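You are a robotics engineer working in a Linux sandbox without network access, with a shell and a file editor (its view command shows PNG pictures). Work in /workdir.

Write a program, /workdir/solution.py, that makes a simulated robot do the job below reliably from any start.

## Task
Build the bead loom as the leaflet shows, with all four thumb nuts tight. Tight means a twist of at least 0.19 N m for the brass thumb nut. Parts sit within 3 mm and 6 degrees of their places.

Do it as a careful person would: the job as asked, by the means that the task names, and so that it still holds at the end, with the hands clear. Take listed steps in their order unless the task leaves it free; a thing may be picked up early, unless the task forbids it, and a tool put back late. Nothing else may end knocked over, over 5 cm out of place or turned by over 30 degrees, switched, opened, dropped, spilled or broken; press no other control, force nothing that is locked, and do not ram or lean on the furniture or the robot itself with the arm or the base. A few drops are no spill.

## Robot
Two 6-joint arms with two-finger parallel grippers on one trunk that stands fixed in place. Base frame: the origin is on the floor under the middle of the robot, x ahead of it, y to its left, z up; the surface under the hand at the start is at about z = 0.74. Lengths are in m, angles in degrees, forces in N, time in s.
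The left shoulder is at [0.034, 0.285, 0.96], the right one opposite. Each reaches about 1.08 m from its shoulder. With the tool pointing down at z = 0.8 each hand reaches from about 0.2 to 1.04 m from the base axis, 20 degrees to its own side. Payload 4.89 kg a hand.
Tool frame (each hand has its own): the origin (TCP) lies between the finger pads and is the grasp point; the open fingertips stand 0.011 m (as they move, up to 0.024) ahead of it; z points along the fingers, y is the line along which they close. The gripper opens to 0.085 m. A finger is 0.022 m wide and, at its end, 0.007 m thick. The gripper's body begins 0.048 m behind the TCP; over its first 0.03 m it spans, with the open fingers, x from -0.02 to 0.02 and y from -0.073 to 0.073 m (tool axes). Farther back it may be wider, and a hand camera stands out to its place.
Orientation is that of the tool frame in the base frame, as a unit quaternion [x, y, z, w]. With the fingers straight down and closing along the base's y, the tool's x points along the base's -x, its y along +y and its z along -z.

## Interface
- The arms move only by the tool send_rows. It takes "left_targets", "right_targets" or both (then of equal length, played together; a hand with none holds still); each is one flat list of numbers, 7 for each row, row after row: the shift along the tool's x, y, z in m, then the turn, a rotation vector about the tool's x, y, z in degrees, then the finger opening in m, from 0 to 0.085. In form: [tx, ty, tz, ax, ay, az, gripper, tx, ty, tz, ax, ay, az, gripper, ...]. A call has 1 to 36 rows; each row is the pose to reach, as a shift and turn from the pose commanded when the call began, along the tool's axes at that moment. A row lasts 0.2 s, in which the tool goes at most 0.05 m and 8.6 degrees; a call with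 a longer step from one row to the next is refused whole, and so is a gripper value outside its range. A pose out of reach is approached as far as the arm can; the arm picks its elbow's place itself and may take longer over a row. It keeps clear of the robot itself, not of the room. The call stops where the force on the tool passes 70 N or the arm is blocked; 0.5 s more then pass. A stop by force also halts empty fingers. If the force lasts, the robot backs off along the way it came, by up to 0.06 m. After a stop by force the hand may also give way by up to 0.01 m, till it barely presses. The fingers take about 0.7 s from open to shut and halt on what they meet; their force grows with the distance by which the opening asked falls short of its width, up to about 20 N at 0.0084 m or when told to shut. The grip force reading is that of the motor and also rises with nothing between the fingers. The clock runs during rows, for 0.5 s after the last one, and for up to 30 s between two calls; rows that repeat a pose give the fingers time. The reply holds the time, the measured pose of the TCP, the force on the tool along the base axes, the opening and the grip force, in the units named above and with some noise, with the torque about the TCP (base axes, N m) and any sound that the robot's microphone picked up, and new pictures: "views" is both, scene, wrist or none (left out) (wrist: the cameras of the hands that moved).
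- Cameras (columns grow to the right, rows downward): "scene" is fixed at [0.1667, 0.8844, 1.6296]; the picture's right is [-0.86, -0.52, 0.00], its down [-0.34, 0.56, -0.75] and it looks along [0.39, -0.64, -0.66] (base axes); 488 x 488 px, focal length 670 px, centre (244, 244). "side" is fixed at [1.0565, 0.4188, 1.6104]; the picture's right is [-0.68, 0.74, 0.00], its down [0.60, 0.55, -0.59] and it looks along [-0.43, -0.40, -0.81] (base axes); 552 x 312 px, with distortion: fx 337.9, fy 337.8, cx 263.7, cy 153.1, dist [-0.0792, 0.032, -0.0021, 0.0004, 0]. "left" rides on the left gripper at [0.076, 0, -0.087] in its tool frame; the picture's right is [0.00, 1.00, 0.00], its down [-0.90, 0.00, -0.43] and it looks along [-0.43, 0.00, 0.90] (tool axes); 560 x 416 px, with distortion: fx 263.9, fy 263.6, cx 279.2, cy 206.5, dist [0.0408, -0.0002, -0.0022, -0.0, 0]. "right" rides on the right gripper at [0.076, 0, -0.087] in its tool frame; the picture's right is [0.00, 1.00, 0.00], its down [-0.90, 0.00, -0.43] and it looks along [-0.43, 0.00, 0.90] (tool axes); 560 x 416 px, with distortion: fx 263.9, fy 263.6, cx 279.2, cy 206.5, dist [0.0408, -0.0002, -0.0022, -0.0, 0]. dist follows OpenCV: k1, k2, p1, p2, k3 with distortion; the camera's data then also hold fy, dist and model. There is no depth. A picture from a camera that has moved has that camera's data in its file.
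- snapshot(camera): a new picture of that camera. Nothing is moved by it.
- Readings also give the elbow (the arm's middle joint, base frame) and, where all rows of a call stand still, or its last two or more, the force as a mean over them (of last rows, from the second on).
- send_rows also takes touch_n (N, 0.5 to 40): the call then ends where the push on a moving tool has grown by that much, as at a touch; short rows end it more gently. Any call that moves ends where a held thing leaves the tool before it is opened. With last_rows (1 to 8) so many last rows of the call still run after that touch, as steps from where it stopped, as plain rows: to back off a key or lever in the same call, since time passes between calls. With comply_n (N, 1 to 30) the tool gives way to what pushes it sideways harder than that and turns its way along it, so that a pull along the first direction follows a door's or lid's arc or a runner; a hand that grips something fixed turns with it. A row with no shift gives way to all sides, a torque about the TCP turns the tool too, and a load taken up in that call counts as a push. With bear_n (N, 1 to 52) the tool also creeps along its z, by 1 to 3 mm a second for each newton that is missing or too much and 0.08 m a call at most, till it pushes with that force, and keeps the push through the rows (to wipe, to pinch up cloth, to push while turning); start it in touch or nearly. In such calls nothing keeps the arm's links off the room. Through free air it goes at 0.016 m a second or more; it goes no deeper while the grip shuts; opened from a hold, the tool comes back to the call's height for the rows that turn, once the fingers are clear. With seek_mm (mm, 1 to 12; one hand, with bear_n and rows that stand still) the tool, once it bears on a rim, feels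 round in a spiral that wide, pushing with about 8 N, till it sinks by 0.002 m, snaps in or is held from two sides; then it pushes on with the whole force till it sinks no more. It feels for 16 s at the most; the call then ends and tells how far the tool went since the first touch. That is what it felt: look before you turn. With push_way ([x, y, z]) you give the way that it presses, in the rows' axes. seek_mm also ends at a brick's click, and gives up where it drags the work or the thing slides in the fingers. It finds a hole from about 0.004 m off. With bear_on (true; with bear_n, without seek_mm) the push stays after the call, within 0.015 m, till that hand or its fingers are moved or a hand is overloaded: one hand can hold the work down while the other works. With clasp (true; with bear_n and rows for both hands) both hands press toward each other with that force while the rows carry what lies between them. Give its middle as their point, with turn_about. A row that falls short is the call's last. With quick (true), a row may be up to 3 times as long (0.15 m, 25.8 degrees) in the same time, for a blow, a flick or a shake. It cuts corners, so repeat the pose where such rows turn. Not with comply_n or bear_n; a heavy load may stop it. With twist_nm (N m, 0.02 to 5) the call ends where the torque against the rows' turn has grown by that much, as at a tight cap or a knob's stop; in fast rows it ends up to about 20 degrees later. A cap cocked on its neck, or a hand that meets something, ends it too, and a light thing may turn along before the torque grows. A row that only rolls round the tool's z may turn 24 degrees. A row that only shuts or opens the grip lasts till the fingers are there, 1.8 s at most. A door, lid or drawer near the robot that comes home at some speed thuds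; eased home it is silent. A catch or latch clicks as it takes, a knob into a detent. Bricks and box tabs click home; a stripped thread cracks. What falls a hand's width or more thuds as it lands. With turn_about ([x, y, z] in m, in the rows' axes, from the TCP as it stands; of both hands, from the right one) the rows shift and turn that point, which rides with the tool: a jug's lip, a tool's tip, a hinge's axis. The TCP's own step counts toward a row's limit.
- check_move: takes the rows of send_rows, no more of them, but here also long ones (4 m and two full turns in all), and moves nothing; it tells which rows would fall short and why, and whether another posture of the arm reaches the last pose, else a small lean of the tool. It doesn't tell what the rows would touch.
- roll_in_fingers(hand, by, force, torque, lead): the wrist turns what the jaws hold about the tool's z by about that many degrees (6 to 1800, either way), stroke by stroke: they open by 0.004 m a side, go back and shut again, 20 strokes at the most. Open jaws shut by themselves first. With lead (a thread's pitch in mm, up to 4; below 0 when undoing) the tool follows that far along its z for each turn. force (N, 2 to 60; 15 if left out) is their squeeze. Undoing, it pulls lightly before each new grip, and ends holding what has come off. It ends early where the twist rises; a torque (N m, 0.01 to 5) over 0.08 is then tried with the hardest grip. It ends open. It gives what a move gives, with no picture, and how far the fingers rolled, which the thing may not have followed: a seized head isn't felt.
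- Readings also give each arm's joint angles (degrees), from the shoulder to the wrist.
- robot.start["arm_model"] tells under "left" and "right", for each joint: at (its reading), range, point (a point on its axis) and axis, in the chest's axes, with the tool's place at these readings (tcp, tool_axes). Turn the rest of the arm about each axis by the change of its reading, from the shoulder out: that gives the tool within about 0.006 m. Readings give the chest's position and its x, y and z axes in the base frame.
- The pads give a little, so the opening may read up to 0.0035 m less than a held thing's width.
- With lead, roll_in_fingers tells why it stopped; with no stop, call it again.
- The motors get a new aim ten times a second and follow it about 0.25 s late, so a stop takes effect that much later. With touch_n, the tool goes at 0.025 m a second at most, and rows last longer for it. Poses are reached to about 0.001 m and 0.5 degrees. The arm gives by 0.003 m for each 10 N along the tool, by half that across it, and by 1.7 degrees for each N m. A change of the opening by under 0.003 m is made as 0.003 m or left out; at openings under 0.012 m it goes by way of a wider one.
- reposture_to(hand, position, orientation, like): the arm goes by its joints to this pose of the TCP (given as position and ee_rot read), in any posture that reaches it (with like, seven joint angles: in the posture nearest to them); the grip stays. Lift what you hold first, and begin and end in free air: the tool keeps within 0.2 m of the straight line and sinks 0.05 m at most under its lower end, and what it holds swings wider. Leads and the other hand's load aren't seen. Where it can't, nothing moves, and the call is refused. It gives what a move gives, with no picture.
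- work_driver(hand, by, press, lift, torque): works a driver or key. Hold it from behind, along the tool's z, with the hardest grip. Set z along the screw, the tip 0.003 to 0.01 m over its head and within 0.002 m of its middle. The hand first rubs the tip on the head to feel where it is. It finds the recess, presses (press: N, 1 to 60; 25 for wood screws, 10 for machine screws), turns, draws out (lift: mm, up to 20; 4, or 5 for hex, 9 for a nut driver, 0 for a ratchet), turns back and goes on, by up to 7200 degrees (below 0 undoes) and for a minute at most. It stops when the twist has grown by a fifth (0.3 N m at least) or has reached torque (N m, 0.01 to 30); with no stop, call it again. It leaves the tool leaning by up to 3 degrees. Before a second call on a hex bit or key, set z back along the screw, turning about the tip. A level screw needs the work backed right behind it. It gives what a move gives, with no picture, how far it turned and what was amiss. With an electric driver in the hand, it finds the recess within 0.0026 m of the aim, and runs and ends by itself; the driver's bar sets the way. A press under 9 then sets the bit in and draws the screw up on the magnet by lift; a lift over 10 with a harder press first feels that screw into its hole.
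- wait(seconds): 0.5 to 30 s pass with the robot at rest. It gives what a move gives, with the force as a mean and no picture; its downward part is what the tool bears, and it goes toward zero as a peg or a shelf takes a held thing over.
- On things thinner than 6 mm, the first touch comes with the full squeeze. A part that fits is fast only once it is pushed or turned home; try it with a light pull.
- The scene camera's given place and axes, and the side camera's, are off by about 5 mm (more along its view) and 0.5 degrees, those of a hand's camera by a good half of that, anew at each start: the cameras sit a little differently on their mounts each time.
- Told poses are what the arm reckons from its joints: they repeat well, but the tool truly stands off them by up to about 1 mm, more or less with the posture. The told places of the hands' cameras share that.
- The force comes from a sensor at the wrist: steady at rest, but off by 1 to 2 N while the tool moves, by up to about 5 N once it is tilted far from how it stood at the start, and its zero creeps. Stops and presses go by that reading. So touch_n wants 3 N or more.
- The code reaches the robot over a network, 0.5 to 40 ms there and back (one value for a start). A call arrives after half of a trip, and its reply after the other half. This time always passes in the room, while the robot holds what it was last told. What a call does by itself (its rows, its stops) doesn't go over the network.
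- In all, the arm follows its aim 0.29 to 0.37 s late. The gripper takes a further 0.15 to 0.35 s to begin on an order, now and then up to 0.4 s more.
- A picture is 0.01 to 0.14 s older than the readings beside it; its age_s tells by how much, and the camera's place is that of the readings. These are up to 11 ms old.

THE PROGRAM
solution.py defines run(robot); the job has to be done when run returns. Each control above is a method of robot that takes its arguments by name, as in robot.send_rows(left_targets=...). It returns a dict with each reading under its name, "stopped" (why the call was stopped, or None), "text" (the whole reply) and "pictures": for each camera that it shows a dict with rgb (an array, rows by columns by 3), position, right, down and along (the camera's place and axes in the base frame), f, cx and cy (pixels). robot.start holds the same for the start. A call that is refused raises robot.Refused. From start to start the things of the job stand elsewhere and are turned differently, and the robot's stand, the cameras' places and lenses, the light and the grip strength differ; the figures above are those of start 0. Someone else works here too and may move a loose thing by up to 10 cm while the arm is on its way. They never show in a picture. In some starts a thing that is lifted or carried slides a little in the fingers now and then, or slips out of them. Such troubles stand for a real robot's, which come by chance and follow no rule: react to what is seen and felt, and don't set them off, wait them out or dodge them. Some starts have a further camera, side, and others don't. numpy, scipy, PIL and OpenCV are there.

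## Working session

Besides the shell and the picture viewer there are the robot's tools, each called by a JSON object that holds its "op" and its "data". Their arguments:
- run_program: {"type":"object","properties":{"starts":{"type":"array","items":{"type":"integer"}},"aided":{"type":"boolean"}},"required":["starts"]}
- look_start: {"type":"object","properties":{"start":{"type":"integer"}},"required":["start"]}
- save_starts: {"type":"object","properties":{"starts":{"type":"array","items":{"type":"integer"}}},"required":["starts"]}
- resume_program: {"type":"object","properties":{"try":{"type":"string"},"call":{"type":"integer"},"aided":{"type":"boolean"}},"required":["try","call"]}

Start 0 reads:
time_s: 0.0
left_position: [0.5748, 0.1831, 1.0797]
left_ee_rot: [0.0, 1.0, 0.0, 0.0]
left_wrist_force: [0.0, 0.0, 0.0]
left_ft_torque: [0.0, 0.0, 0.0]
left_grip_width: 0.0851
left_grasp_force: 0.2
left_joint angles: [11.0, 8.5, 0.0, 90.0, 98.6, 90.0, 11.0]
left_elbow: [0.1211, 0.401, 1.3801]
right_position: [0.6161, -0.2894, 1.0572]
right_ee_rot: [0.001, 1.0, -0.001, 0.001]
right_wrist_force: [0.0, 0.0, 0.0]
right_ft_torque: [0.0, 0.0, 0.0]
right_grip_width: 0.0851
right_grasp_force: 0.0
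right_joint angles: [-0.3, 9.6, 0.0, 92.2, 101.9, 90.1, -0.3]
right_elbow: [0.1309, -0.4128, 1.3791]
chest position: [-0.0001, -0.0001, 0.9601]
chest axes: [[1.0, 0.0, 0.0], [0.0, 1.0, 0.0], [0.0, 0.0, 1.0]]
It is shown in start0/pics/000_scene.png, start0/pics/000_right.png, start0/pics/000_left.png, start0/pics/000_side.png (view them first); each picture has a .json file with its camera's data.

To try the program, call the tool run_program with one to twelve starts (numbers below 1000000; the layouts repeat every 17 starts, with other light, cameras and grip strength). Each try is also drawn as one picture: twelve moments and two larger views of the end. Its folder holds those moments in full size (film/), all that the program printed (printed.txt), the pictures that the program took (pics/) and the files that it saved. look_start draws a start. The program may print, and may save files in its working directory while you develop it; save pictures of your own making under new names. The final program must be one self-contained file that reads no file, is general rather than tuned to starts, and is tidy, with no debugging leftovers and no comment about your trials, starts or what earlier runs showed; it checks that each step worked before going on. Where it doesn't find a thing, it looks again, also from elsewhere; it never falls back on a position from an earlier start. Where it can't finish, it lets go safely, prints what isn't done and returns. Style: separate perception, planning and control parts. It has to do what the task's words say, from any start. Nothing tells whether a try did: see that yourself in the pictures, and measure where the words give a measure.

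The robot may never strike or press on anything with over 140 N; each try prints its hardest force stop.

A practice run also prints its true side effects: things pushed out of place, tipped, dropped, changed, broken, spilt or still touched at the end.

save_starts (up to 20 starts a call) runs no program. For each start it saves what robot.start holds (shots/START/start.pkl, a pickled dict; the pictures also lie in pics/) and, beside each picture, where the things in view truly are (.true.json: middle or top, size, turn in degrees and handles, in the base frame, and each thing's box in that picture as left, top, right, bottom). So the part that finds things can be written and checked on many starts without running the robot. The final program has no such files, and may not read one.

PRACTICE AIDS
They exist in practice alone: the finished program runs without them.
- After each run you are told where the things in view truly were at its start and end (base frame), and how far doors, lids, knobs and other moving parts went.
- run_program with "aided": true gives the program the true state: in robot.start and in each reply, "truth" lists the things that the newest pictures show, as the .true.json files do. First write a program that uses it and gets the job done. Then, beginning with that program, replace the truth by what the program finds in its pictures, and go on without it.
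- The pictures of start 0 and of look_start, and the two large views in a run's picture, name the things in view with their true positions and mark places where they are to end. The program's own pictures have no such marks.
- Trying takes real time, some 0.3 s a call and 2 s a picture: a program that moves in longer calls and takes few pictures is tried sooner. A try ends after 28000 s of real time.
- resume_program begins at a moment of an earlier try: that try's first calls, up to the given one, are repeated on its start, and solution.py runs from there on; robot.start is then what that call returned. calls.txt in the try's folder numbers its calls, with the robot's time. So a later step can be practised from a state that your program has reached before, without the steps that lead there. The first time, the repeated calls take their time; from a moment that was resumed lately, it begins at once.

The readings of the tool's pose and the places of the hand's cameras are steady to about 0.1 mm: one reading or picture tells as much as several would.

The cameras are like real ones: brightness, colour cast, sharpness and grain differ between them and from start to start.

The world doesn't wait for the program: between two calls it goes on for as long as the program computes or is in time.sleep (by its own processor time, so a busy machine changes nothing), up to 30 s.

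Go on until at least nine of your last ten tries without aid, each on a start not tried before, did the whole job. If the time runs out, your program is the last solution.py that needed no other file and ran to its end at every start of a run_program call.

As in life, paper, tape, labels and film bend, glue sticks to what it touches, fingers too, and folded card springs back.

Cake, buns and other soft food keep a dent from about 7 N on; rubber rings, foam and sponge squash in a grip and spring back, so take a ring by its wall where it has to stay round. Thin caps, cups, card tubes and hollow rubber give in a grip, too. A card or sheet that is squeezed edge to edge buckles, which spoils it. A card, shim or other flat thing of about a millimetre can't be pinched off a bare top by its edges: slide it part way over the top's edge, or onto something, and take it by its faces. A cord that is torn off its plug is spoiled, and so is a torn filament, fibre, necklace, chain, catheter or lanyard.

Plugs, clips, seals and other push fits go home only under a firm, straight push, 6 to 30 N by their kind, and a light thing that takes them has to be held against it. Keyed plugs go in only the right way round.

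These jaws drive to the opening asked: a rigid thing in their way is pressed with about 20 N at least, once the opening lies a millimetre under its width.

```bash
cd /workdir; ls -laR . | head -60; nproc; free -g; python3 -V; pip list 2>/dev/null
```

```text
.:
total 16
drwxr-xr-x  4 agent agent 4096 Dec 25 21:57 .
drwxr-xr-x 22 root  root  4096 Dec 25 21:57 ..
drwxr-xr-x  2 agent agent 4096 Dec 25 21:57 pics
drwxr-xr-x  3 agent agent 4096 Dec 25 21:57 start0

./pics:
total 8
drwxr-xr-x 2 agent agent 4096 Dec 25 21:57 .
drwxr-xr-x 4 agent agent 4096 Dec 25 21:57 ..

./start0:
total 12
drwxr-xr-x 3 agent agent 4096 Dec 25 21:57 .
drwxr-xr-x 4 agent agent 4096 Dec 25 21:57 ..
drwxr-xr-x 2 agent agent 4096 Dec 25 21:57 pics

./start0/pics:
total 1388
drwxr-xr-x 2 agent agent   4096 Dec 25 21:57 .
drwxr-xr-x 3 agent agent   4096 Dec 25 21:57 ..
-rw-r--r-- 1 agent agent    270 Jan  1  1970 000_left.json
-rw-r--r-- 1 agent agent 349887 Jan  1  1970 000_left.png
-rw-r--r-- 1 agent agent    269 Jan  1  1970 000_right.json
-rw-r--r-- 1 agent agent 284620 Jan  1  1970 000_right.png
-rw-r--r-- 1 agent agent    198 Jan  1  1970 000_scene.json
-rw-r--r-- 1 agent agent 421476 Jan  1  1970 000_scene.png
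-rw-r--r-- 1 agent agent    274 Jan  1  1970 000_side.json
-rw-r--r-- 1 agent agent 334457 Jan  1  1970 000_side.png
2
               total        used        free      shared  buff/cache   available
Mem:               3           0           3           0           0           3
Swap:              0           0           0
Python 3.13.15
```

View /workdir/start0/pics/000_scene.png

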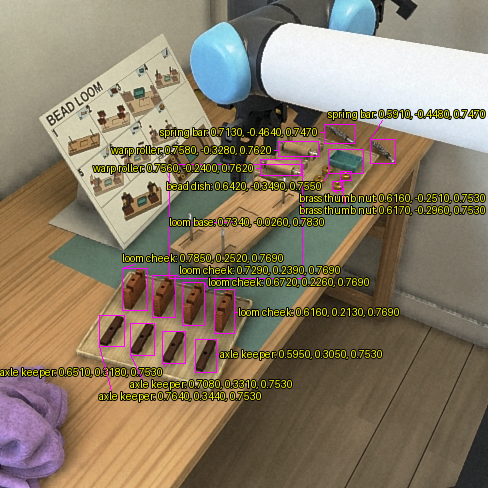

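View /workdir/start0/pics/000_right.png

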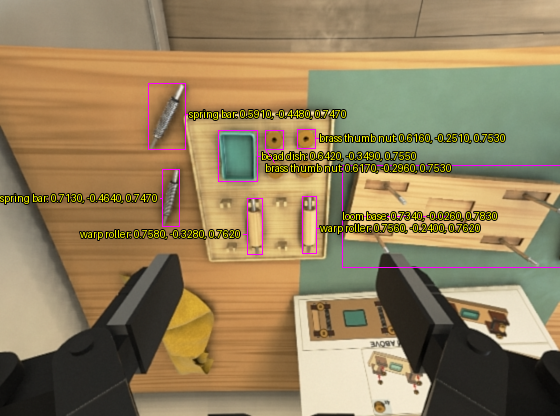

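View /workdir/start0/pics/000_left.png

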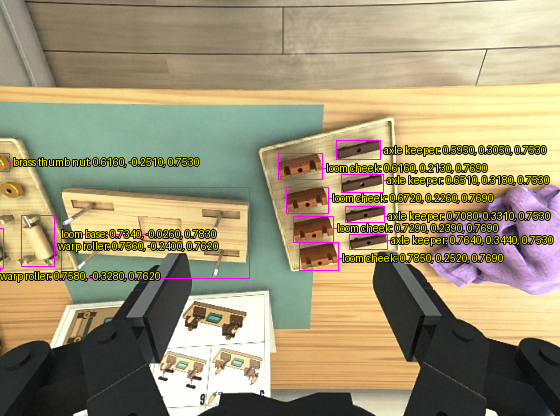

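View /workdir/start0/pics/000_side.png

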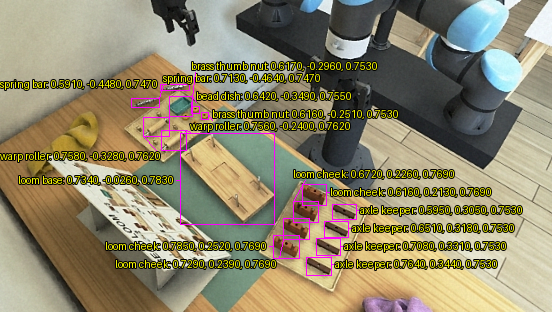

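{"op": "save_starts", "data": {"starts": [0,1,2,3,4,5,6,7,8,9,10,11,12,13,14,15,16]}}

```text
shots/0: start.pkl, pics/000_scene.true.json, pics/000_right.true.json, pics/000_left.true.json, pics/000_side.true.json
shots/1: start.pkl, pics/000_scene.true.json, pics/000_right.true.json, pics/000_left.true.json, pics/000_side.true.json
shots/2: start.pkl, pics/000_scene.true.json, pics/000_right.true.json, pics/000_left.true.json, pics/000_side.true.json
shots/3: start.pkl, pics/000_scene.true.json, pics/000_right.true.json, pics/000_left.true.json, pics/000_side.true.json
shots/4: start.pkl, pics/000_scene.true.json, pics/000_right.true.json, pics/000_left.true.json, pics/000_side.true.json
shots/5: start.pkl, pics/000_scene.true.json, pics/000_right.true.json, pics/000_left.true.json, pics/000_side.true.json
shots/6: start.pkl, pics/000_scene.true.json, pics/000_right.true.json, pics/000_left.true.json, pics/000_side.true.json
shots/7: start.pkl, pics/000_scene.true.json, pics/000_right.true.json, pics/000_left.true.json, pics/000_side.true.json
shots/8: start.pkl, pics/000_scene.true.json, pics/000_right.true.json, pics/000_left.true.json, pics/000_side.true.json
shots/9: start.pkl, pics/000_scene.true.json, pics/000_right.true.json, pics/000_left.true.json, pics/000_side.true.json
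shots/10: start.pkl, pics/000_scene.true.json, pics/000_right.true.json, pics/000_left.true.json, pics/000_side.true.json
shots/11: start.pkl, pics/000_scene.true.json, pics/000_right.true.json, pics/000_left.true.json, pics/000_side.true.json
shots/12: start.pkl, pics/000_scene.true.json, pics/000_right.true.json, pics/000_left.true.json, pics/000_side.true.json
shots/13: start.pkl, pics/000_scene.true.json, pics/000_right.true.json, pics/000_left.true.json, pics/000_side.true.json
shots/14: start.pkl, pics/000_scene.true.json, pics/000_right.true.json, pics/000_left.true.json, pics/000_side.true.json
shots/15: start.pkl, pics/000_scene.true.json, pics/000_right.true.json, pics/000_left.true.json, pics/000_side.true.json
shots/16: start.pkl, pics/000_scene.true.json, pics/000_right.true.json, pics/000_left.true.json, pics/000_side.true.json
```

```bash
cd /workdir; cat start0/pics/*.json; python3 -c "
import numpy, scipy, cv2, PIL; print(numpy.__version__, scipy.__version__, cv2.__version__, PIL.__version__)
import pkgutil; print([m.name for m in pkgutil.iter_modules() if 'site-packages' in str(m.module_finder)])"; df -h /workdir; which gcc g++ cc
```

```text
{"position": [0.4986, 0.1835, 1.1657], "right": [-0.001, 1.0, 0.0017], "down": [0.9027, 0.0001, 0.4301], "along": [0.4301, 0.002, -0.9027], "f": 263.9, "cx": 279.2, "cy": 206.5, "fy": 263.6, "dist": [0.0408, -0.0002, -0.0022, -0.0, 0], "model": "radial", "age_s": 0.032}{"position": [0.5397, -0.289, 1.1445], "right": [0.0, 1.0, 0.0007], "down": [0.9016, -0.0004, 0.4325], "along": [0.4325, 0.0005, -0.9017], "f": 263.9, "cx": 279.2, "cy": 206.5, "fy": 263.6, "dist": [0.0408, -0.0002, -0.0022, -0.0, 0], "model": "radial", "age_s": 0.043}{"position": [0.1667, 0.8844, 1.6296], "right": [-0.8552, -0.5183, 0.0], "down":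 [-0.3407, 0.5621, -0.7536], "along": [0.3906, -0.6445, -0.6573], "f": 670.4, "cx": 244.0, "cy": 244.0, "age_s": 0.04}{"position": [1.0565, 0.4188, 1.6104], "right": [-0.6763, 0.7366, 0.0], "down": [0.5959, 0.5471, -0.5878], "along": [-0.433, -0.3976, -0.809], "f": 337.9, "cx": 263.7, "cy": 153.1, "fy": 337.8, "dist": [-0.0792, 0.032, -0.0021, 0.0004, 0], "model": "radial", "age_s": 0.025}2.3.5 1.16.1 4.12.0 12.3.0
['OpenGL', 'PIL', 'absl', 'etils', 'fsspec', 'glfw', 'importlib_resources', 'mujoco', 'numpy', 'scipy', 'typing_extensions', 'zipp']
Filesystem      Size  Used Avail Use% Mounted on
/dev/vda        252G  1.4G   80G   2% /which: no gcc in (/usr/local/sbin:/usr/local/bin:/usr/sbin:/usr/bin:/sbin:/bin)
which: no g++ in (/usr/local/sbin:/usr/local/bin:/usr/sbin:/usr/bin:/sbin:/bin)
which: no cc in (/usr/local/sbin:/usr/local/bin:/usr/sbin:/usr/bin:/sbin:/bin)
```

```bash
cd /workdir; ls shots/0 shots/0/pics; cat shots/0/pics/000_side.true.json; echo; cat shots/0/pics/000_right.true.json; echo; python3 -c "
import pickle
s=pickle.load(open('shots/0/start.pkl','rb'))
for k,v in s.items():
    if k=='pictures':
        for c,p in v.items(): print(c,{a:(b if a!='rgb' else b.shape) for a,b in p.items()})
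    else: print(k,':',v)
"
```

```text
shots/0:
pics
start.pkl

shots/0/pics:
000_left.json
000_left.png
000_left.true.json
000_right.json
000_right.png
000_right.true.json
000_scene.json
000_scene.png
000_scene.true.json
000_side.json
000_side.png
000_side.true.json
{"time_s": 0.0, "things": [{"name": "loom base", "centre": [0.734, -0.026, 0.783], "size": [0.3, 0.12, 0.086], "yaw": -95.0, "tilt": 0, "foot_top_z": [0.74, 0.826], "box": [180, 133, 274, 224]}, {"name": "loom cheek", "centre": [0.616, 0.213, 0.769], "size": [0.064, 0.014, 0.046], "yaw": -77.0, "tilt": 0, "foot_top_z": [0.746, 0.792], "box": [302, 184, 326, 205]}, {"name": "axle keeper", "centre": [0.595, 0.305, 0.753], "size": [0.064, 0.014, 0.015], "yaw": -77.0, "tilt": 0, "foot_top_z": [0.746, 0.761], "box": [332, 204, 356, 219]}, {"name": "loom cheek", "centre": [0.672, 0.226, 0.769], "size": [0.064, 0.014, 0.046], "yaw": -77.0, "tilt": 0, "foot_top_z": [0.746, 0.792], "box": [293, 201, 318, 222]}, {"name": "axle keeper", "centre": [0.651, 0.318, 0.753], "size": [0.064, 0.014, 0.015], "yaw": -77.0, "tilt": 0, "foot_top_z": [0.746, 0.761], "box": [324, 221, 348, 237]}, {"name": "loom cheek", "centre": [0.729, 0.239, 0.769], "size": [0.064, 0.014, 0.046], "yaw": -77.0, "tilt": 0, "foot_top_z": [0.746, 0.792], "box": [283, 218, 309, 239]}, {"name": "axle keeper", "centre": [0.708, 0.331, 0.753], "size": [0.064, 0.014, 0.015], "yaw": -77.0, "tilt": 0, "foot_top_z": [0.746, 0.761], "box": [316, 238, 340, 255]}, {"name": "loom cheek", "centre": [0.785, 0.252, 0.769], "size": [0.064, 0.014, 0.046], "yaw": -77.0, "tilt": 0, "foot_top_z": [0.746, 0.792], "box": [273, 235, 299, 258]}, {"name": "axle keeper", "centre": [0.764, 0.344, 0.753], "size": [0.064, 0.014, 0.015], "yaw": -77.0, "tilt": 0, "foot_top_z": [0.746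, 0.761], "box": [306, 257, 331, 275]}, {"name": "warp roller", "centre": [0.756, -0.24, 0.762], "size": [0.022, 0.104, 0.022], "yaw": -88.0, "tilt": 0, "foot_top_z": [0.751, 0.773], "box": [161, 130, 186, 150]}, {"name": "spring bar", "centre": [0.591, -0.448, 0.747], "size": [0.014, 0.104, 0.014], "yaw": -125.0, "tilt": 124, "foot_top_z": [0.737, 0.757], "box": [160, 84, 189, 90]}, {"name": "warp roller", "centre": [0.758, -0.328, 0.762], "size": [0.022, 0.104, 0.022], "yaw": -88.0, "tilt": 0, "foot_top_z": [0.751, 0.773], "box": [143, 117, 169, 136]}, {"name": "spring bar", "centre": [0.713, -0.464, 0.747], "size": [0.014, 0.104, 0.014], "yaw": 68.0, "tilt": 20, "foot_top_z": [0.738, 0.756], "box": [131, 98, 159, 107]}, {"name": "bead dish", "centre": [0.642, -0.349, 0.755], "size": [0.07, 0.05, 0.018], "yaw": 180.0, "tilt": 0, "foot_top_z": [0.746, 0.764], "box": [169, 96, 192, 116]}, {"name": "brass thumb nut", "centre": [0.616, -0.251, 0.753], "size": [0.025, 0.025, 0.014], "yaw": 92.0, "tilt": 0, "foot_top_z": [0.746, 0.76], "box": [201, 112, 208, 119]}, {"name": "brass thumb nut", "centre": [0.617, -0.296, 0.753], "size": [0.025, 0.025, 0.014], "yaw": 92.0, "tilt": 0, "foot_top_z": [0.746, 0.76], "box": [191, 106, 199, 113]}]}
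{"time_s": 0.0, "things": [{"name": "loom base", "centre": [0.734, -0.026, 0.783], "size": [0.3, 0.12, 0.086], "yaw": -95.0, "tilt": 0, "foot_top_z": [0.74, 0.826], "box": [342, 165, 572, 267]}, {"name": "loom cheek", "centre": [0.616, 0.213, 0.769], "size": [0.064, 0.014, 0.046], "yaw": -77.0, "tilt": 0, "foot_top_z": [0.746, 0.792]}, {"name": "axle keeper", "centre": [0.595, 0.305, 0.753], "size": [0.064, 0.014, 0.015], "yaw": -77.0, "tilt": 0, "foot_top_z": [0.746, 0.761]}, {"name": "loom cheek", "centre": [0.672, 0.226, 0.769], "size": [0.064, 0.014, 0.046], "yaw": -77.0, "tilt": 0, "foot_top_z": [0.746, 0.792]}, {"name": "axle keeper", "centre": [0.651, 0.318, 0.753], "size": [0.064, 0.014, 0.015], "yaw": -77.0, "tilt": 0, "foot_top_z": [0.746, 0.761]}, {"name": "loom cheek", "centre": [0.729, 0.239, 0.769], "size": [0.064, 0.014, 0.046], "yaw": -77.0, "tilt": 0, "foot_top_z": [0.746, 0.792]}, {"name": "axle keeper", "centre": [0.708, 0.331, 0.753], "size": [0.064, 0.014, 0.015], "yaw": -77.0, "tilt": 0, "foot_top_z": [0.746, 0.761]}, {"name": "loom cheek", "centre": [0.785, 0.252, 0.769], "size": [0.064, 0.014, 0.046], "yaw": -77.0, "tilt": 0, "foot_top_z": [0.746, 0.792]}, {"name": "axle keeper", "centre": [0.764, 0.344, 0.753], "size": [0.064, 0.014, 0.015], "yaw": -77.0, "tilt": 0, "foot_top_z": [0.746, 0.761]}, {"name": "warp roller", "centre": [0.756, -0.24, 0.762], "size": [0.022, 0.104, 0.022], "yaw": -88.0, "tilt": 0, "foot_top_z": [0.751, 0.773], "box": [302, 196, 316, 253]}, {"name": "spring bar", "centre": [0.591, -0.448, 0.747], "size": [0.014, 0.104, 0.014], "yaw": -125.0, "tilt": 124, "foot_top_z": [0.737, 0.757], "box": [148, 83, 185, 149]}, {"name": "warp roller", "centre": [0.758, -0.328, 0.762], "size": [0.022, 0.104, 0.022], "yaw": -88.0, "tilt":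 0, "foot_top_z": [0.751, 0.773], "box": [247, 198, 262, 254]}, {"name": "spring bar", "centre": [0.713, -0.464, 0.747], "size": [0.014, 0.104, 0.014], "yaw": 68.0, "tilt": 20, "foot_top_z": [0.738, 0.756], "box": [162, 169, 179, 226]}, {"name": "bead dish", "centre": [0.642, -0.349, 0.755], "size": [0.07, 0.05, 0.018], "yaw": 180.0, "tilt": 0, "foot_top_z": [0.746, 0.764], "box": [218, 130, 257, 181]}, {"name": "brass thumb nut", "centre": [0.616, -0.251, 0.753], "size": [0.025, 0.025, 0.014], "yaw": 92.0, "tilt": 0, "foot_top_z": [0.746, 0.76], "box": [297, 129, 315, 148]}, {"name": "brass thumb nut", "centre": [0.617, -0.296, 0.753], "size": [0.025, 0.025, 0.014], "yaw": 92.0, "tilt": 0, "foot_top_z": [0.746, 0.76], "box": [265, 130, 283, 149]}]}
stopped : None
text : time_s: 0.0
left_position: [0.5748, 0.1831, 1.0797]
left_ee_rot: [0.0, 1.0, 0.0, 0.0]
left_wrist_force: [0.0, 0.0, 0.0]
left_ft_torque: [0.0, 0.0, 0.0]
left_grip_width: 0.0851
left_grasp_force: 0.2
left_joint angles: [11.0, 8.5, 0.0, 90.0, 98.6, 90.0, 11.0]
left_elbow: [0.1211, 0.401, 1.3801]
right_position: [0.6161, -0.2894, 1.0572]
right_ee_rot: [0.001, 1.0, -0.001, 0.001]
right_wrist_force: [0.0, 0.0, 0.0]
right_ft_torque: [0.0, 0.0, 0.0]
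right_grip_width: 0.0851
right_grasp_force: 0.0
right_joint angles: [-0.3, 9.6, 0.0, 92.2, 101.9, 90.1, -0.3]
right_elbow: [0.1309, -0.4128, 1.3791]
chest position: [-0.0001, -0.0001, 0.9601]
chest axes: [[1.0, 0.0, 0.0], [0.0, 1.0, 0.0], [0.0, 0.0, 1.0]]
time_s : 0.0
left_position : [0.5748, 0.1831, 1.0797]
left_ee_rot : [0.0, 1.0, 0.0, 0.0]
left_wrist_force : [0.0, 0.0, 0.0]
left_ft_torque : [0.0, 0.0, 0.0]
left_grip_width : 0.0851
left_grasp_force : 0.2
left_joint angles : [11.0, 8.5, 0.0, 90.0, 98.6, 90.0, 11.0]
left_elbow : [0.1211, 0.401, 1.3801]
right_position : [0.6161, -0.2894, 1.0572]
right_ee_rot : [0.001, 1.0, -0.001, 0.001]
right_wrist_force : [0.0, 0.0, 0.0]
right_ft_torque : [0.0, 0.0, 0.0]
right_grip_width : 0.0851
right_grasp_force : 0.0
right_joint angles : [-0.3, 9.6, 0.0, 92.2, 101.9, 90.1, -0.3]
right_elbow : [0.1309, -0.4128, 1.3791]
chest position : [-0.0001, -0.0001, 0.9601]
chest axes : [[1.0, 0.0, 0.0], [0.0, 1.0, 0.0], [0.0, 0.0, 1.0]]
scene {'position': array([0.1667, 0.8844, 1.6296]), 'right': array([-0.8552, -0.5183,  0.    ]), 'down': array([-0.3407,  0.5621, -0.7536]), 'along': array([ 0.3906, -0.6445, -0.6573]), 'f': 670.4, 'cx': 244.0, 'cy': 244.0, 'age_s': 0.04, 'rgb': (488, 488, 3)}
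right {'position': array([ 0.5397, -0.289 ,  1.1445]), 'right': array([0.e+00, 1.e+00, 7.e-04]), 'down': array([ 9.016e-01, -4.000e-04,  4.325e-01]), 'along': array([ 4.325e-01,  5.000e-04, -9.017e-01]), 'f': 263.9, 'cx': 279.2, 'cy': 206.5, 'fy': 263.6, 'dist': array([ 0.0408, -0.0002, -0.0022, -0.    ,  0.    ]), 'model': 'radial', 'age_s': 0.043, 'rgb': (416, 560, 3)}
left {'position': array([0.4986, 0.1835, 1.1657]), 'right': array([-0.001 ,  1.    ,  0.0017]), 'down': array([9.027e-01, 1.000e-04, 4.301e-01]), 'along': array([ 0.4301,  0.002 , -0.9027]), 'f': 263.9, 'cx': 279.2, 'cy': 206.5, 'fy': 263.6, 'dist': array([ 0.0408, -0.0002, -0.0022, -0.    ,  0.    ]), 'model': 'radial', 'age_s': 0.032, 'rgb': (416, 560, 3)}
side {'position': array([1.0565, 0.4188, 1.6104]), 'right': array([-0.6763,  0.7366,  0.    ]), 'down': array([ 0.5959,  0.5471, -0.5878]), 'along': array([-0.433 , -0.3976, -0.809 ]), 'f': 337.9, 'cx': 263.7, 'cy': 153.1, 'fy': 337.8, 'dist': array([-0.0792,  0.032 , -0.0021,  0.0004,  0.    ]), 'model': 'radial', 'age_s': 0.025, 'rgb': (312, 552, 3)}
arm_model : {'left': {'at': [11.03, 8.53, 0.0, 90.05, 98.57, 90.01, 11.05], 'range': [[-170.0, 170.0], [-95.0, 112.0], [0.0, 0.0], [2.0, 164.0], [-66.0, 273.0], [-170.0, 170.0], [-175.0, 175.0]], 'point': [[0.06, 0.42, 0.0], [0.0336, 0.2845, 0.0], [0.0336, 0.2845, 0.0], [0.1206, 0.4011, 0.4203], [0.501, 0.3269, 0.3618], [0.4767, 0.2022, 0.3618], [0.5748, 0.1831, 0.2618]], 'axis': [[0.0, 0.0, -1.0], [0.1914, 0.9815, 0.0], [0.0, 0.0, 0.0], [0.1914, 0.9815, 0.0], [-0.1914, -0.9815, 0.0], [0.9815, -0.1914, -0.0001], [0.0001, -0.0002, 1.0]], 'slides': [False, False, False, False, False, False, False], 'tcp': [0.5748, 0.1831, 0.1198], 'tool_axes': [[-1.0, -0.0003, 0.0001], [-0.0003, 1.0, 0.0002], [-0.0001, 0.0002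, -1.0]]}, 'right': {'at': [-0.34, 9.61, 0.0, 92.16, 101.91, 90.06, -0.28], 'range': [[-170.0, 170.0], [-95.0, 112.0], [0.0, 0.0], [2.0, 164.0], [-66.0, 273.0], [-170.0, 170.0], [-175.0, 175.0]], 'point': [[0.06, -0.42, 0.0], [0.0608, -0.282, 0.0], [0.0608, -0.282, 0.0], [0.131, -0.4134, 0.419], [0.5147, -0.4157, 0.3391], [0.5155, -0.2887, 0.3391], [0.6158, -0.2894, 0.2394]], 'axis': [[0.0, 0.0, 1.0], [0.0059, 1.0, 0.0], [0.0, 0.0, 0.0], [0.0059, 1.0, 0.0], [-0.0059, -1.0, 0.0], [-1.0, 0.0059, -0.0026], [0.0026, -0.001, -1.0]], 'slides': [False, False, False, False, False, False, False], 'tcp': [0.6161, -0.2895, 0.0973], 'tool_axes': [[-1.0, 0.001, -0.0026], [0.001, 1.0, -0.001], [0.0026, -0.001, -1.0]]}}
```

```bash
cd /workdir; mkdir -p tmp; cat > tmp/mont.py <<'E'
import cv2, numpy as np, sys
def mont(files, cols, out, scale=1.0, size=None):
    ims=[cv2.imread(f) if isinstance(f,str) else f for f in files]
    ims=[cv2.resize(i,None,fx=scale,fy=scale,interpolation=cv2.INTER_CUBIC if scale>1 else cv2.INTER_AREA) for i in ims]
    h=max(i.shape[0] for i in ims); w=max(i.shape[1] for i in ims)
    rows=(len(ims)+cols-1)//cols
    M=np.zeros((rows*h,cols*w,3),np.uint8)
    for k,i in enumerate(ims):
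        r,c=divmod(k,cols); M[r*h:r*h+i.shape[0],c*w:c*w+i.shape[1]]=i
    cv2.imwrite(out,M)
if __name__=='__main__':
    mont(sys.argv[4:],int(sys.argv[2]),sys.argv[1],float(sys.argv[3]))
E
python3 - <<'E'
import json,pickle
for s in range(17):
    st=pickle.load(open(f'shots/{s}/start.pkl','rb'))
    t=json.load(open(f'shots/{s}/pics/000_side.true.json'))['things']
    print(s, st['left_position'], st['right_position'], st['left_ee_rot'], st['right_ee_rot'], {c:(p['rgb'].shape[:2],p['f']) for c,p in st['pictures'].items()})
    from collections import Counter
    print('   ',dict(Counter(x['name'] for x in t)))
    seen=set()
    for x in t:
        if x['name'] not in seen or x['name'] in('spring bar','brass thumb nut'):
            print('     ',x['name'],x['centre'],x['size'],x['yaw'],x['tilt'])
        seen.add(x['name'])
E
python3 tmp/mont.py tmp/a.png 3 1 shots/{0,1,2,3,4,5}/pics/000_scene.png
```

```text
0 [0.5748, 0.1831, 1.0797] [0.6161, -0.2894, 1.0572] [0.0, 1.0, 0.0, 0.0] [0.001, 1.0, -0.001, 0.001] {'scene': ((488, 488), 670.4), 'right': ((416, 560), 263.9), 'left': ((416, 560), 263.9), 'side': ((312, 552), 337.9)}
    {'loom base': 1, 'loom cheek': 4, 'axle keeper': 4, 'warp roller': 2, 'spring bar': 2, 'bead dish': 1, 'brass thumb nut': 2}
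      loom base [0.734, -0.026, 0.783] [0.3, 0.12, 0.086] -95.0 0
      loom cheek [0.616, 0.213, 0.769] [0.064, 0.014, 0.046] -77.0 0
      axle keeper [0.595, 0.305, 0.753] [0.064, 0.014, 0.015] -77.0 0
      warp roller [0.756, -0.24, 0.762] [0.022, 0.104, 0.022] -88.0 0
      spring bar [0.591, -0.448, 0.747] [0.014, 0.104, 0.014] -125.0 124
      spring bar [0.713, -0.464, 0.747] [0.014, 0.104, 0.014] 68.0 20
      bead dish [0.642, -0.349, 0.755] [0.07, 0.05, 0.018] 180.0 0
      brass thumb nut [0.616, -0.251, 0.753] [0.025, 0.025, 0.014] 92.0 0
      brass thumb nut [0.617, -0.296, 0.753] [0.025, 0.025, 0.014] 92.0 0
1 [0.6843, 0.205, 1.0176] [0.6635, -0.3803, 1.0061] [0.0, 1.0, 0.0, 0.0] [-0.001, 1.0, -0.001, 0.0] {'scene': ((488, 488), 420.8), 'right': ((416, 560), 263.9), 'left': ((416, 560), 263.9), 'side': ((312, 552), 404.5)}
    {'loom base': 1, 'loom cheek': 4, 'axle keeper': 4, 'warp roller': 2, 'spring bar': 2, 'bead dish': 1, 'brass thumb nut': 2}
      loom base [0.55, -0.068, 0.783] [0.3, 0.12, 0.086] -98.0 0
      loom cheek [0.467, 0.169, 0.769] [0.064, 0.014, 0.046] -88.0 0
      axle keeper [0.464, 0.263, 0.753] [0.064, 0.014, 0.015] -88.0 0
      warp roller [0.648, -0.279, 0.758] [0.022, 0.104, 0.022] 95.0 56
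      spring bar [0.606, -0.335, 0.757] [0.014, 0.104, 0.014] -100.0 11
      spring bar [0.66, -0.472, 0.759] [0.014, 0.104, 0.014] 178.0 11
      bead dish [0.494, -0.425, 0.755] [0.07, 0.05, 0.018] 0.0 0
      brass thumb nut [0.511, -0.494, 0.747] [0.025, 0.025, 0.014] -150.0 0
      brass thumb nut [0.611, -0.446, 0.753] [0.025, 0.025, 0.014] 117.0 0
2 [0.5583, 0.1996, 1.0372] [0.5978, -0.3417, 0.9945] [0.0, 1.0, 0.0, 0.001] [0.0, 1.0, 0.0, 0.0] {'scene': ((488, 488), 446.5), 'right': ((416, 560), 263.9), 'left': ((416, 560), 263.9), 'side': ((312, 552), 384.7)}
    {'loom base': 1, 'loom cheek': 4, 'axle keeper': 4, 'warp roller': 2, 'spring bar': 2, 'bead dish': 1, 'brass thumb nut': 2}
      loom base [0.728, -0.069, 0.783] [0.3, 0.12, 0.086] -92.0 0
      loom cheek [0.667, 0.21, 0.769] [0.064, 0.014, 0.046] -92.0 0
      axle keeper [0.669, 0.304, 0.753] [0.064, 0.014, 0.015] -92.0 0
      warp roller [0.79, -0.291, 0.758] [0.022, 0.104, 0.022] 90.0 34
      spring bar [0.76, -0.346, 0.762] [0.014, 0.104, 0.014] -101.0 0
      spring bar [0.74, -0.487, 0.757] [0.014, 0.104, 0.014] -7.0 26
      bead dish [0.644, -0.394, 0.755] [0.07, 0.05, 0.018] -20.0 0
      brass thumb nut [0.63, -0.282, 0.753] [0.025, 0.025, 0.014] 79.0 0
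      brass thumb nut [0.744, -0.395, 0.753] [0.025, 0.025, 0.014] 146.0 0
3 [0.6255, 0.1525, 1.0768] [0.5017, -0.2506, 1.0899] [0.0, 1.0, 0.0, 0.0] [0.0, 1.0, 0.0, 0.0] {'scene': ((488, 488), 396.0), 'right': ((416, 560), 263.9), 'left': ((416, 560), 263.9), 'side': ((312, 552), 314.8)}
    {'loom base': 1, 'loom cheek': 4, 'axle keeper': 4, 'warp roller': 2, 'spring bar': 2, 'bead dish': 1, 'brass thumb nut': 2}
      loom base [0.763, -0.137, 0.783] [0.3, 0.12, 0.086] -88.0 0
      loom cheek [0.64, 0.135, 0.769] [0.064, 0.014, 0.046] -83.0 0
      axle keeper [0.629, 0.229, 0.753] [0.064, 0.014, 0.015] -83.0 0
      warp roller [0.765, -0.341, 0.762] [0.022, 0.104, 0.022] -91.0 0
      spring bar [0.764, -0.385, 0.762] [0.014, 0.104, 0.014] -91.0 0
      spring bar [0.738, -0.482, 0.753] [0.014, 0.104, 0.014] 118.0 172
      bead dish [0.647, -0.467, 0.755] [0.07, 0.05, 0.018] -1.0 0
      brass thumb nut [0.61, -0.54, 0.747] [0.025, 0.025, 0.014] 30.0 0
      brass thumb nut [0.624, -0.391, 0.753] [0.025, 0.025, 0.014] 89.0 0
4 [0.5324, 0.1759, 1.0481] [0.6374, -0.2972, 1.0086] [0.0, 1.0, 0.0, 0.0] [0.0, 1.0, 0.0, 0.0] {'scene': ((488, 488), 424.3), 'right': ((416, 560), 263.9), 'left': ((416, 560), 263.9), 'side': ((312, 552), 327.8)}
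    {'loom base': 1, 'loom cheek': 4, 'axle keeper': 4, 'warp roller': 2, 'spring bar': 2, 'bead dish': 1, 'brass thumb nut': 2}
      loom base [0.798, 0.003, 0.783] [0.3, 0.12, 0.086] -95.0 0
      loom cheek [0.69, 0.241, 0.769] [0.064, 0.014, 0.046] -90.0 0
      axle keeper [0.691, 0.335, 0.753] [0.064, 0.014, 0.015] -90.0 0
      warp roller [0.827, -0.244, 0.762] [0.022, 0.104, 0.022] -90.0 0
      spring bar [0.827, -0.288, 0.762] [0.014, 0.104, 0.014] -90.0 0
      spring bar [0.81, -0.398, 0.757] [0.014, 0.104, 0.014] 19.0 98
      bead dish [0.711, -0.371, 0.755] [0.07, 0.05, 0.018] 0.0 0
      brass thumb nut [0.682, -0.479, 0.747] [0.025, 0.025, 0.014] -157.0 0
      brass thumb nut [0.687, -0.296, 0.753] [0.025, 0.025, 0.014] 90.0 0
5 [0.5102, 0.2308, 1.069] [0.6201, -0.1821, 1.0351] [0.001, 1.0, 0.0, 0.0] [0.0, 1.0, 0.0, 0.0] {'scene': ((488, 488), 452.7), 'right': ((416, 560), 263.9), 'left': ((416, 560), 263.9), 'side': ((312, 552), 404.5)}
    {'loom base': 1, 'loom cheek': 4, 'axle keeper': 4, 'warp roller': 2, 'spring bar': 2, 'bead dish': 1, 'brass thumb nut': 2}
      loom base [0.705, 0.018, 0.783] [0.3, 0.12, 0.086] -96.0 0
      loom cheek [0.577, 0.299, 0.769] [0.064, 0.014, 0.046] -90.0 0
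      axle keeper [0.577, 0.393, 0.753] [0.064, 0.014, 0.015] -90.0 0
      warp roller [0.76, -0.198, 0.762] [0.022, 0.104, 0.022] -90.0 0
      spring bar [0.76, -0.242, 0.762] [0.014, 0.104, 0.014] -90.0 0
      spring bar [0.76, -0.33, 0.762] [0.014, 0.104, 0.014] -90.0 0
      bead dish [0.665, -0.308, 0.755] [0.07, 0.05, 0.018] -88.0 0
      brass thumb nut [0.667, -0.247, 0.753] [0.025, 0.025, 0.014] 93.0 0
      brass thumb nut [0.645, -0.387, 0.749] [0.025, 0.025, 0.014] 30.0 41
6 [0.6837, 0.2765, 0.9866] [0.6071, -0.3399, 1.0129] [0.0, 1.0, 0.0, 0.0] [-0.001, 1.0, 0.0, -0.001] {'scene': ((488, 488), 624.4), 'right': ((416, 560), 263.9), 'left': ((416, 560), 263.9), 'side': ((312, 552), 314.3)}
    {'loom base': 1, 'loom cheek': 4, 'axle keeper': 4, 'warp roller': 2, 'spring bar': 2, 'bead dish': 1, 'brass thumb nut': 2}
      loom base [0.652, -0.059, 0.783] [0.3, 0.12, 0.086] -97.0 0
      loom cheek [0.543, 0.179, 0.769] [0.064, 0.014, 0.046] -89.0 0
      axle keeper [0.542, 0.273, 0.753] [0.064, 0.014, 0.015] -89.0 0
      warp roller [0.743, -0.272, 0.763] [0.022, 0.104, 0.022] 81.0 11
      spring bar [0.693, -0.342, 0.762] [0.014, 0.104, 0.014] -90.0 0
      spring bar [0.664, -0.468, 0.759] [0.014, 0.104, 0.014] 175.0 17
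      bead dish [0.577, -0.425, 0.755] [0.07, 0.05, 0.018] 0.0 0
      brass thumb nut [0.579, -0.49, 0.747] [0.025, 0.025, 0.014] 162.0 0
      brass thumb nut [0.557, -0.368, 0.753] [0.025, 0.025, 0.014] -169.0 0
7 [0.634, 0.2339, 1.0228] [0.617, -0.3655, 1.0349] [0.0, 1.0, 0.0, 0.0] [-0.001, 1.0, -0.002, 0.001] {'scene': ((488, 488), 555.9), 'right': ((416, 560), 263.9), 'left': ((416, 560), 263.9), 'side': ((312, 552), 392.8)}
    {'loom base': 1, 'loom cheek': 4, 'axle keeper': 4, 'warp roller': 2, 'spring bar': 2, 'bead dish': 1, 'brass thumb nut': 2}
      loom base [0.757, -0.059, 0.783] [0.3, 0.12, 0.086] -79.0 0
      loom cheek [0.637, 0.197, 0.769] [0.064, 0.014, 0.046] -92.0 0
      axle keeper [0.64, 0.29, 0.753] [0.064, 0.014, 0.015] -92.0 0
      warp roller [0.771, -0.294, 0.759] [0.022, 0.104, 0.022] 126.0 69
      spring bar [0.753, -0.345, 0.762] [0.014, 0.104, 0.014] -92.0 0
      spring bar [0.787, -0.51, 0.747] [0.014, 0.104, 0.014] 108.0 169
      bead dish [0.634, -0.424, 0.755] [0.07, 0.05, 0.018] -2.0 0
      brass thumb nut [0.615, -0.303, 0.753] [0.025, 0.025, 0.014] 88.0 0
      brass thumb nut [0.625, -0.485, 0.748] [0.025, 0.025, 0.014] -151.0 15
8 [0.5874, 0.1772, 1.0918] [0.5439, -0.393, 1.0295] [-0.002, 1.0, 0.0, 0.001] [-0.001, 1.0, 0.0, 0.001] {'scene': ((488, 488), 414.6), 'right': ((416, 560), 263.9), 'left': ((416, 560), 263.9), 'side': ((312, 552), 331.5)}
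    {'loom base': 1, 'loom cheek': 4, 'axle keeper': 4, 'warp roller': 2, 'spring bar': 2, 'bead dish': 1, 'brass thumb nut': 2}
      loom base [0.768, -0.115, 0.783] [0.3, 0.12, 0.086] -73.0 0
      loom cheek [0.617, 0.153, 0.769] [0.064, 0.014, 0.046] -96.0 0
      axle keeper [0.628, 0.246, 0.753] [0.064, 0.014, 0.015] -96.0 0
      warp roller [0.754, -0.334, 0.762] [0.022, 0.104, 0.022] -85.0 0
      spring bar [0.758, -0.378, 0.762] [0.014, 0.104, 0.014] -85.0 0
      spring bar [0.766, -0.466, 0.762] [0.014, 0.104, 0.014] -85.0 0
      bead dish [0.628, -0.463, 0.755] [0.07, 0.05, 0.018] 102.0 0
      brass thumb nut [0.616, -0.354, 0.753] [0.025, 0.025, 0.014] 95.0 0
      brass thumb nut [0.62, -0.398, 0.753] [0.025, 0.025, 0.014] 95.0 0
9 [0.6362, 0.2007, 1.0186] [0.618, -0.3376, 0.989] [0.0, 1.0, 0.0, 0.0] [-0.002, 1.0, 0.0, 0.0] {'scene': ((488, 488), 430.8), 'right': ((416, 560), 263.9), 'left': ((416, 560), 263.9), 'side': ((312, 552), 284.7)}
    {'loom base': 1, 'loom cheek': 4, 'axle keeper': 4, 'warp roller': 2, 'spring bar': 2, 'bead dish': 1, 'brass thumb nut': 2}
      loom base [0.541, -0.058, 0.783] [0.3, 0.12, 0.086] -71.0 0
      loom cheek [0.457, 0.197, 0.769] [0.064, 0.014, 0.046] -89.0 0
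      axle keeper [0.456, 0.291, 0.753] [0.064, 0.014, 0.015] -89.0 0
      warp roller [0.61, -0.298, 0.762] [0.022, 0.104, 0.022] -90.0 0
      spring bar [0.61, -0.342, 0.762] [0.014, 0.104, 0.014] -90.0 0
      spring bar [0.61, -0.508, 0.747] [0.014, 0.104, 0.014] 61.0 169
      bead dish [0.506, -0.421, 0.755] [0.07, 0.05, 0.018] -4.0 0
      brass thumb nut [0.47, -0.305, 0.753] [0.025, 0.025, 0.014] 90.0 0
      brass thumb nut [0.47, -0.35, 0.753] [0.025, 0.025, 0.014] 90.0 0
10 [0.57, 0.222, 0.9976] [0.616, -0.2769, 1.0779] [-0.001, 1.0, -0.001, 0.0] [-0.001, 1.0, 0.0, 0.0] {'scene': ((488, 488), 399.4), 'right': ((416, 560), 263.9), 'left': ((416, 560), 263.9), 'side': ((312, 552), 284.8)}
    {'loom base': 1, 'loom cheek': 4, 'axle keeper': 4, 'warp roller': 2, 'spring bar': 2, 'bead dish': 1, 'brass thumb nut': 2}
      loom base [0.556, 0.024, 0.783] [0.3, 0.12, 0.086] -84.0 0
      loom cheek [0.421, 0.282, 0.769] [0.064, 0.014, 0.046] -92.0 0
      axle keeper [0.425, 0.375, 0.753] [0.064, 0.014, 0.015] -92.0 0
      warp roller [0.608, -0.201, 0.762] [0.022, 0.104, 0.022] -94.0 0
      spring bar [0.605, -0.245, 0.762] [0.014, 0.104, 0.014] -94.0 0
      spring bar [0.592, -0.409, 0.747] [0.014, 0.104, 0.014] 55.0 169
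      bead dish [0.483, -0.319, 0.755] [0.07, 0.05, 0.018] -4.0 0
      brass thumb nut [0.5, -0.185, 0.753] [0.025, 0.025, 0.014] -114.0 0
      brass thumb nut [0.462, -0.259, 0.753] [0.025, 0.025, 0.014] -4.0 0
11 [0.5722, 0.1924, 1.0638] [0.5771, -0.2827, 1.0727] [0.0, 1.0, 0.0, 0.0] [0.0, 1.0, 0.0, 0.0] {'scene': ((488, 488), 528.4), 'right': ((416, 560), 263.9), 'left': ((416, 560), 263.9), 'side': ((312, 552), 402.9)}
    {'loom base': 1, 'loom cheek': 4, 'axle keeper': 4, 'warp roller': 2, 'spring bar': 2, 'bead dish': 1, 'brass thumb nut': 2}
      loom base [0.668, -0.016, 0.783] [0.3, 0.12, 0.086] -97.0 0
      loom cheek [0.524, 0.244, 0.769] [0.064, 0.014, 0.046] -92.0 0
      axle keeper [0.527, 0.338, 0.753] [0.064, 0.014, 0.015] -92.0 0
      warp roller [0.71, -0.248, 0.762] [0.022, 0.104, 0.022] -90.0 0
      spring bar [0.71, -0.292, 0.762] [0.014, 0.104, 0.014] -90.0 0
      spring bar [0.698, -0.454, 0.75] [0.014, 0.104, 0.014] -58.0 124
      bead dish [0.594, -0.375, 0.755] [0.07, 0.05, 0.018] 0.0 0
      brass thumb nut [0.57, -0.255, 0.753] [0.025, 0.025, 0.014] 90.0 0
      brass thumb nut [0.57, -0.3, 0.753] [0.025, 0.025, 0.014] 90.0 0
12 [0.5894, 0.2695, 0.9911] [0.5958, -0.2097, 1.0861] [0.0, 1.0, 0.0, 0.0] [0.0, 1.0, 0.0, 0.001] {'scene': ((488, 488), 466.8), 'right': ((416, 560), 263.9), 'left': ((416, 560), 263.9), 'side': ((312, 552), 332.7)}
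    {'loom base': 1, 'loom cheek': 4, 'axle keeper': 4, 'warp roller': 2, 'spring bar': 2, 'bead dish': 1, 'brass thumb nut': 2}
      loom base [0.777, 0.07, 0.783] [0.3, 0.12, 0.086] -86.0 0
      loom cheek [0.57, 0.35, 0.769] [0.064, 0.014, 0.046] -97.0 0
      axle keeper [0.581, 0.443, 0.753] [0.064, 0.014, 0.015] -97.0 0
      warp roller [0.765, -0.144, 0.762] [0.022, 0.104, 0.022] -86.0 0
      spring bar [0.828, -0.334, 0.747] [0.014, 0.104, 0.014] 91.0 79
      spring bar [0.78, -0.35, 0.753] [0.014, 0.104, 0.014] -69.0 106
      bead dish [0.658, -0.278, 0.755] [0.07, 0.05, 0.018] 4.0 0
      brass thumb nut [0.614, -0.134, 0.754] [0.025, 0.025, 0.014] -36.0 9
      brass thumb nut [0.754, -0.19, 0.753] [0.025, 0.025, 0.014] -52.0 0
13 [0.5963, 0.1364, 0.9985] [0.5605, -0.341, 0.9997] [0.0, 1.0, 0.0, 0.0] [-0.001, 1.0, 0.0, 0.0] {'scene': ((488, 488), 411.1), 'right': ((416, 560), 263.9), 'left': ((416, 560), 263.9), 'side': ((312, 552), 404.5)}
    {'loom base': 1, 'loom cheek': 4, 'axle keeper': 4, 'warp roller': 2, 'spring bar': 2, 'bead dish': 1, 'brass thumb nut': 2}
      loom base [0.821, -0.055, 0.783] [0.3, 0.12, 0.086] -92.0 0
      loom cheek [0.67, 0.2, 0.769] [0.064, 0.014, 0.046] -90.0 0
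      axle keeper [0.67, 0.294, 0.753] [0.064, 0.014, 0.015] -90.0 0
      warp roller [0.813, -0.279, 0.762] [0.022, 0.104, 0.022] -96.0 0
      spring bar [0.808, -0.323, 0.762] [0.014, 0.104, 0.014] -96.0 0
      spring bar [0.799, -0.41, 0.762] [0.014, 0.104, 0.014] -96.0 0
      bead dish [0.684, -0.393, 0.755] [0.07, 0.05, 0.018] -6.0 0
      brass thumb nut [0.673, -0.271, 0.753] [0.025, 0.025, 0.014] 84.0 0
      brass thumb nut [0.662, -0.451, 0.749] [0.025, 0.025, 0.014] -56.0 41
14 [0.5481, 0.1199, 1.0285] [0.6879, -0.4101, 1.0359] [0.001, 1.0, 0.0, 0.002] [0.0, 1.0, 0.0, 0.0] {'scene': ((488, 488), 399.6), 'right': ((416, 560), 263.9), 'left': ((416, 560), 263.9), 'side': ((312, 552), 336.9)}
    {'loom base': 1, 'loom cheek': 4, 'axle keeper': 4, 'warp roller': 2, 'spring bar': 2, 'bead dish': 1, 'brass thumb nut': 2}
      loom base [0.57, -0.079, 0.783] [0.3, 0.12, 0.086] -94.0 0
      loom cheek [0.442, 0.177, 0.769] [0.064, 0.014, 0.046] -95.0 0
      axle keeper [0.451, 0.271, 0.753] [0.064, 0.014, 0.015] -95.0 0
      warp roller [0.61, -0.298, 0.762] [0.022, 0.104, 0.022] -90.0 0
      spring bar [0.61, -0.342, 0.762] [0.014, 0.104, 0.014] -90.0 0
      spring bar [0.587, -0.487, 0.756] [0.014, 0.104, 0.014] 12.0 17
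      bead dish [0.494, -0.425, 0.755] [0.07, 0.05, 0.018] 0.0 0
      brass thumb nut [0.463, -0.278, 0.754] [0.025, 0.025, 0.014] 24.0 8
      brass thumb nut [0.464, -0.49, 0.747] [0.025, 0.025, 0.014] 73.0 0
15 [0.5473, 0.12, 1.0676] [0.571, -0.35, 1.0014] [0.0, 1.0, -0.001, 0.0] [-0.001, 1.0, -0.001, 0.0] {'scene': ((488, 488), 401.1), 'right': ((416, 560), 263.9), 'left': ((416, 560), 263.9), 'side': ((312, 552), 404.5)}
    {'loom base': 1, 'loom cheek': 4, 'axle keeper': 4, 'warp roller': 2, 'spring bar': 2, 'bead dish': 1, 'brass thumb nut': 2}
      loom base [0.661, -0.086, 0.783] [0.3, 0.12, 0.086] -86.0 0
      loom cheek [0.527, 0.175, 0.769] [0.064, 0.014, 0.046] -95.0 0
      axle keeper [0.535, 0.269, 0.753] [0.064, 0.014, 0.015] -95.0 0
      warp roller [0.71, -0.298, 0.762] [0.022, 0.104, 0.022] -90.0 0
      spring bar [0.71, -0.342, 0.762] [0.014, 0.104, 0.014] -90.0 0
      spring bar [0.71, -0.43, 0.762] [0.014, 0.104, 0.014] -90.0 0
      bead dish [0.594, -0.425, 0.755] [0.07, 0.05, 0.018] 0.0 0
      brass thumb nut [0.57, -0.305, 0.753] [0.025, 0.025, 0.014] 90.0 0
      brass thumb nut [0.57, -0.35, 0.753] [0.025, 0.025, 0.014] 90.0 0
16 [0.5437, 0.1362, 1.0475] [0.5172, -0.2168, 1.0692] [0.0, 1.0, 0.0, 0.0] [0.0, 1.0, 0.0, -0.001] {'scene': ((488, 488), 420.2), 'right': ((416, 560), 263.9), 'left': ((416, 560), 263.9), 'side': ((312, 552), 350.1)}
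    {'loom base': 1, 'loom cheek': 4, 'axle keeper': 4, 'warp roller': 2, 'spring bar': 2, 'bead dish': 1, 'brass thumb nut': 2}
      loom base [0.557, -0.056, 0.783] [0.3, 0.12, 0.086] -69.0 0
      loom cheek [0.492, 0.185, 0.769] [0.064, 0.014, 0.046] -86.0 0
      axle keeper [0.486, 0.279, 0.753] [0.064, 0.014, 0.015] -86.0 0
      warp roller [0.61, -0.298, 0.762] [0.022, 0.104, 0.022] -90.0 0
      spring bar [0.61, -0.342, 0.762] [0.014, 0.104, 0.014] -90.0 0
      spring bar [0.61, -0.43, 0.762] [0.014, 0.104, 0.014] -90.0 0
      bead dish [0.494, -0.425, 0.755] [0.07, 0.05, 0.018] 0.0 0
      brass thumb nut [0.452, -0.342, 0.753] [0.025, 0.025, 0.014] 18.0 0
      brass thumb nut [0.643, -0.487, 0.748] [0.025, 0.025, 0.014] -103.0 15
```

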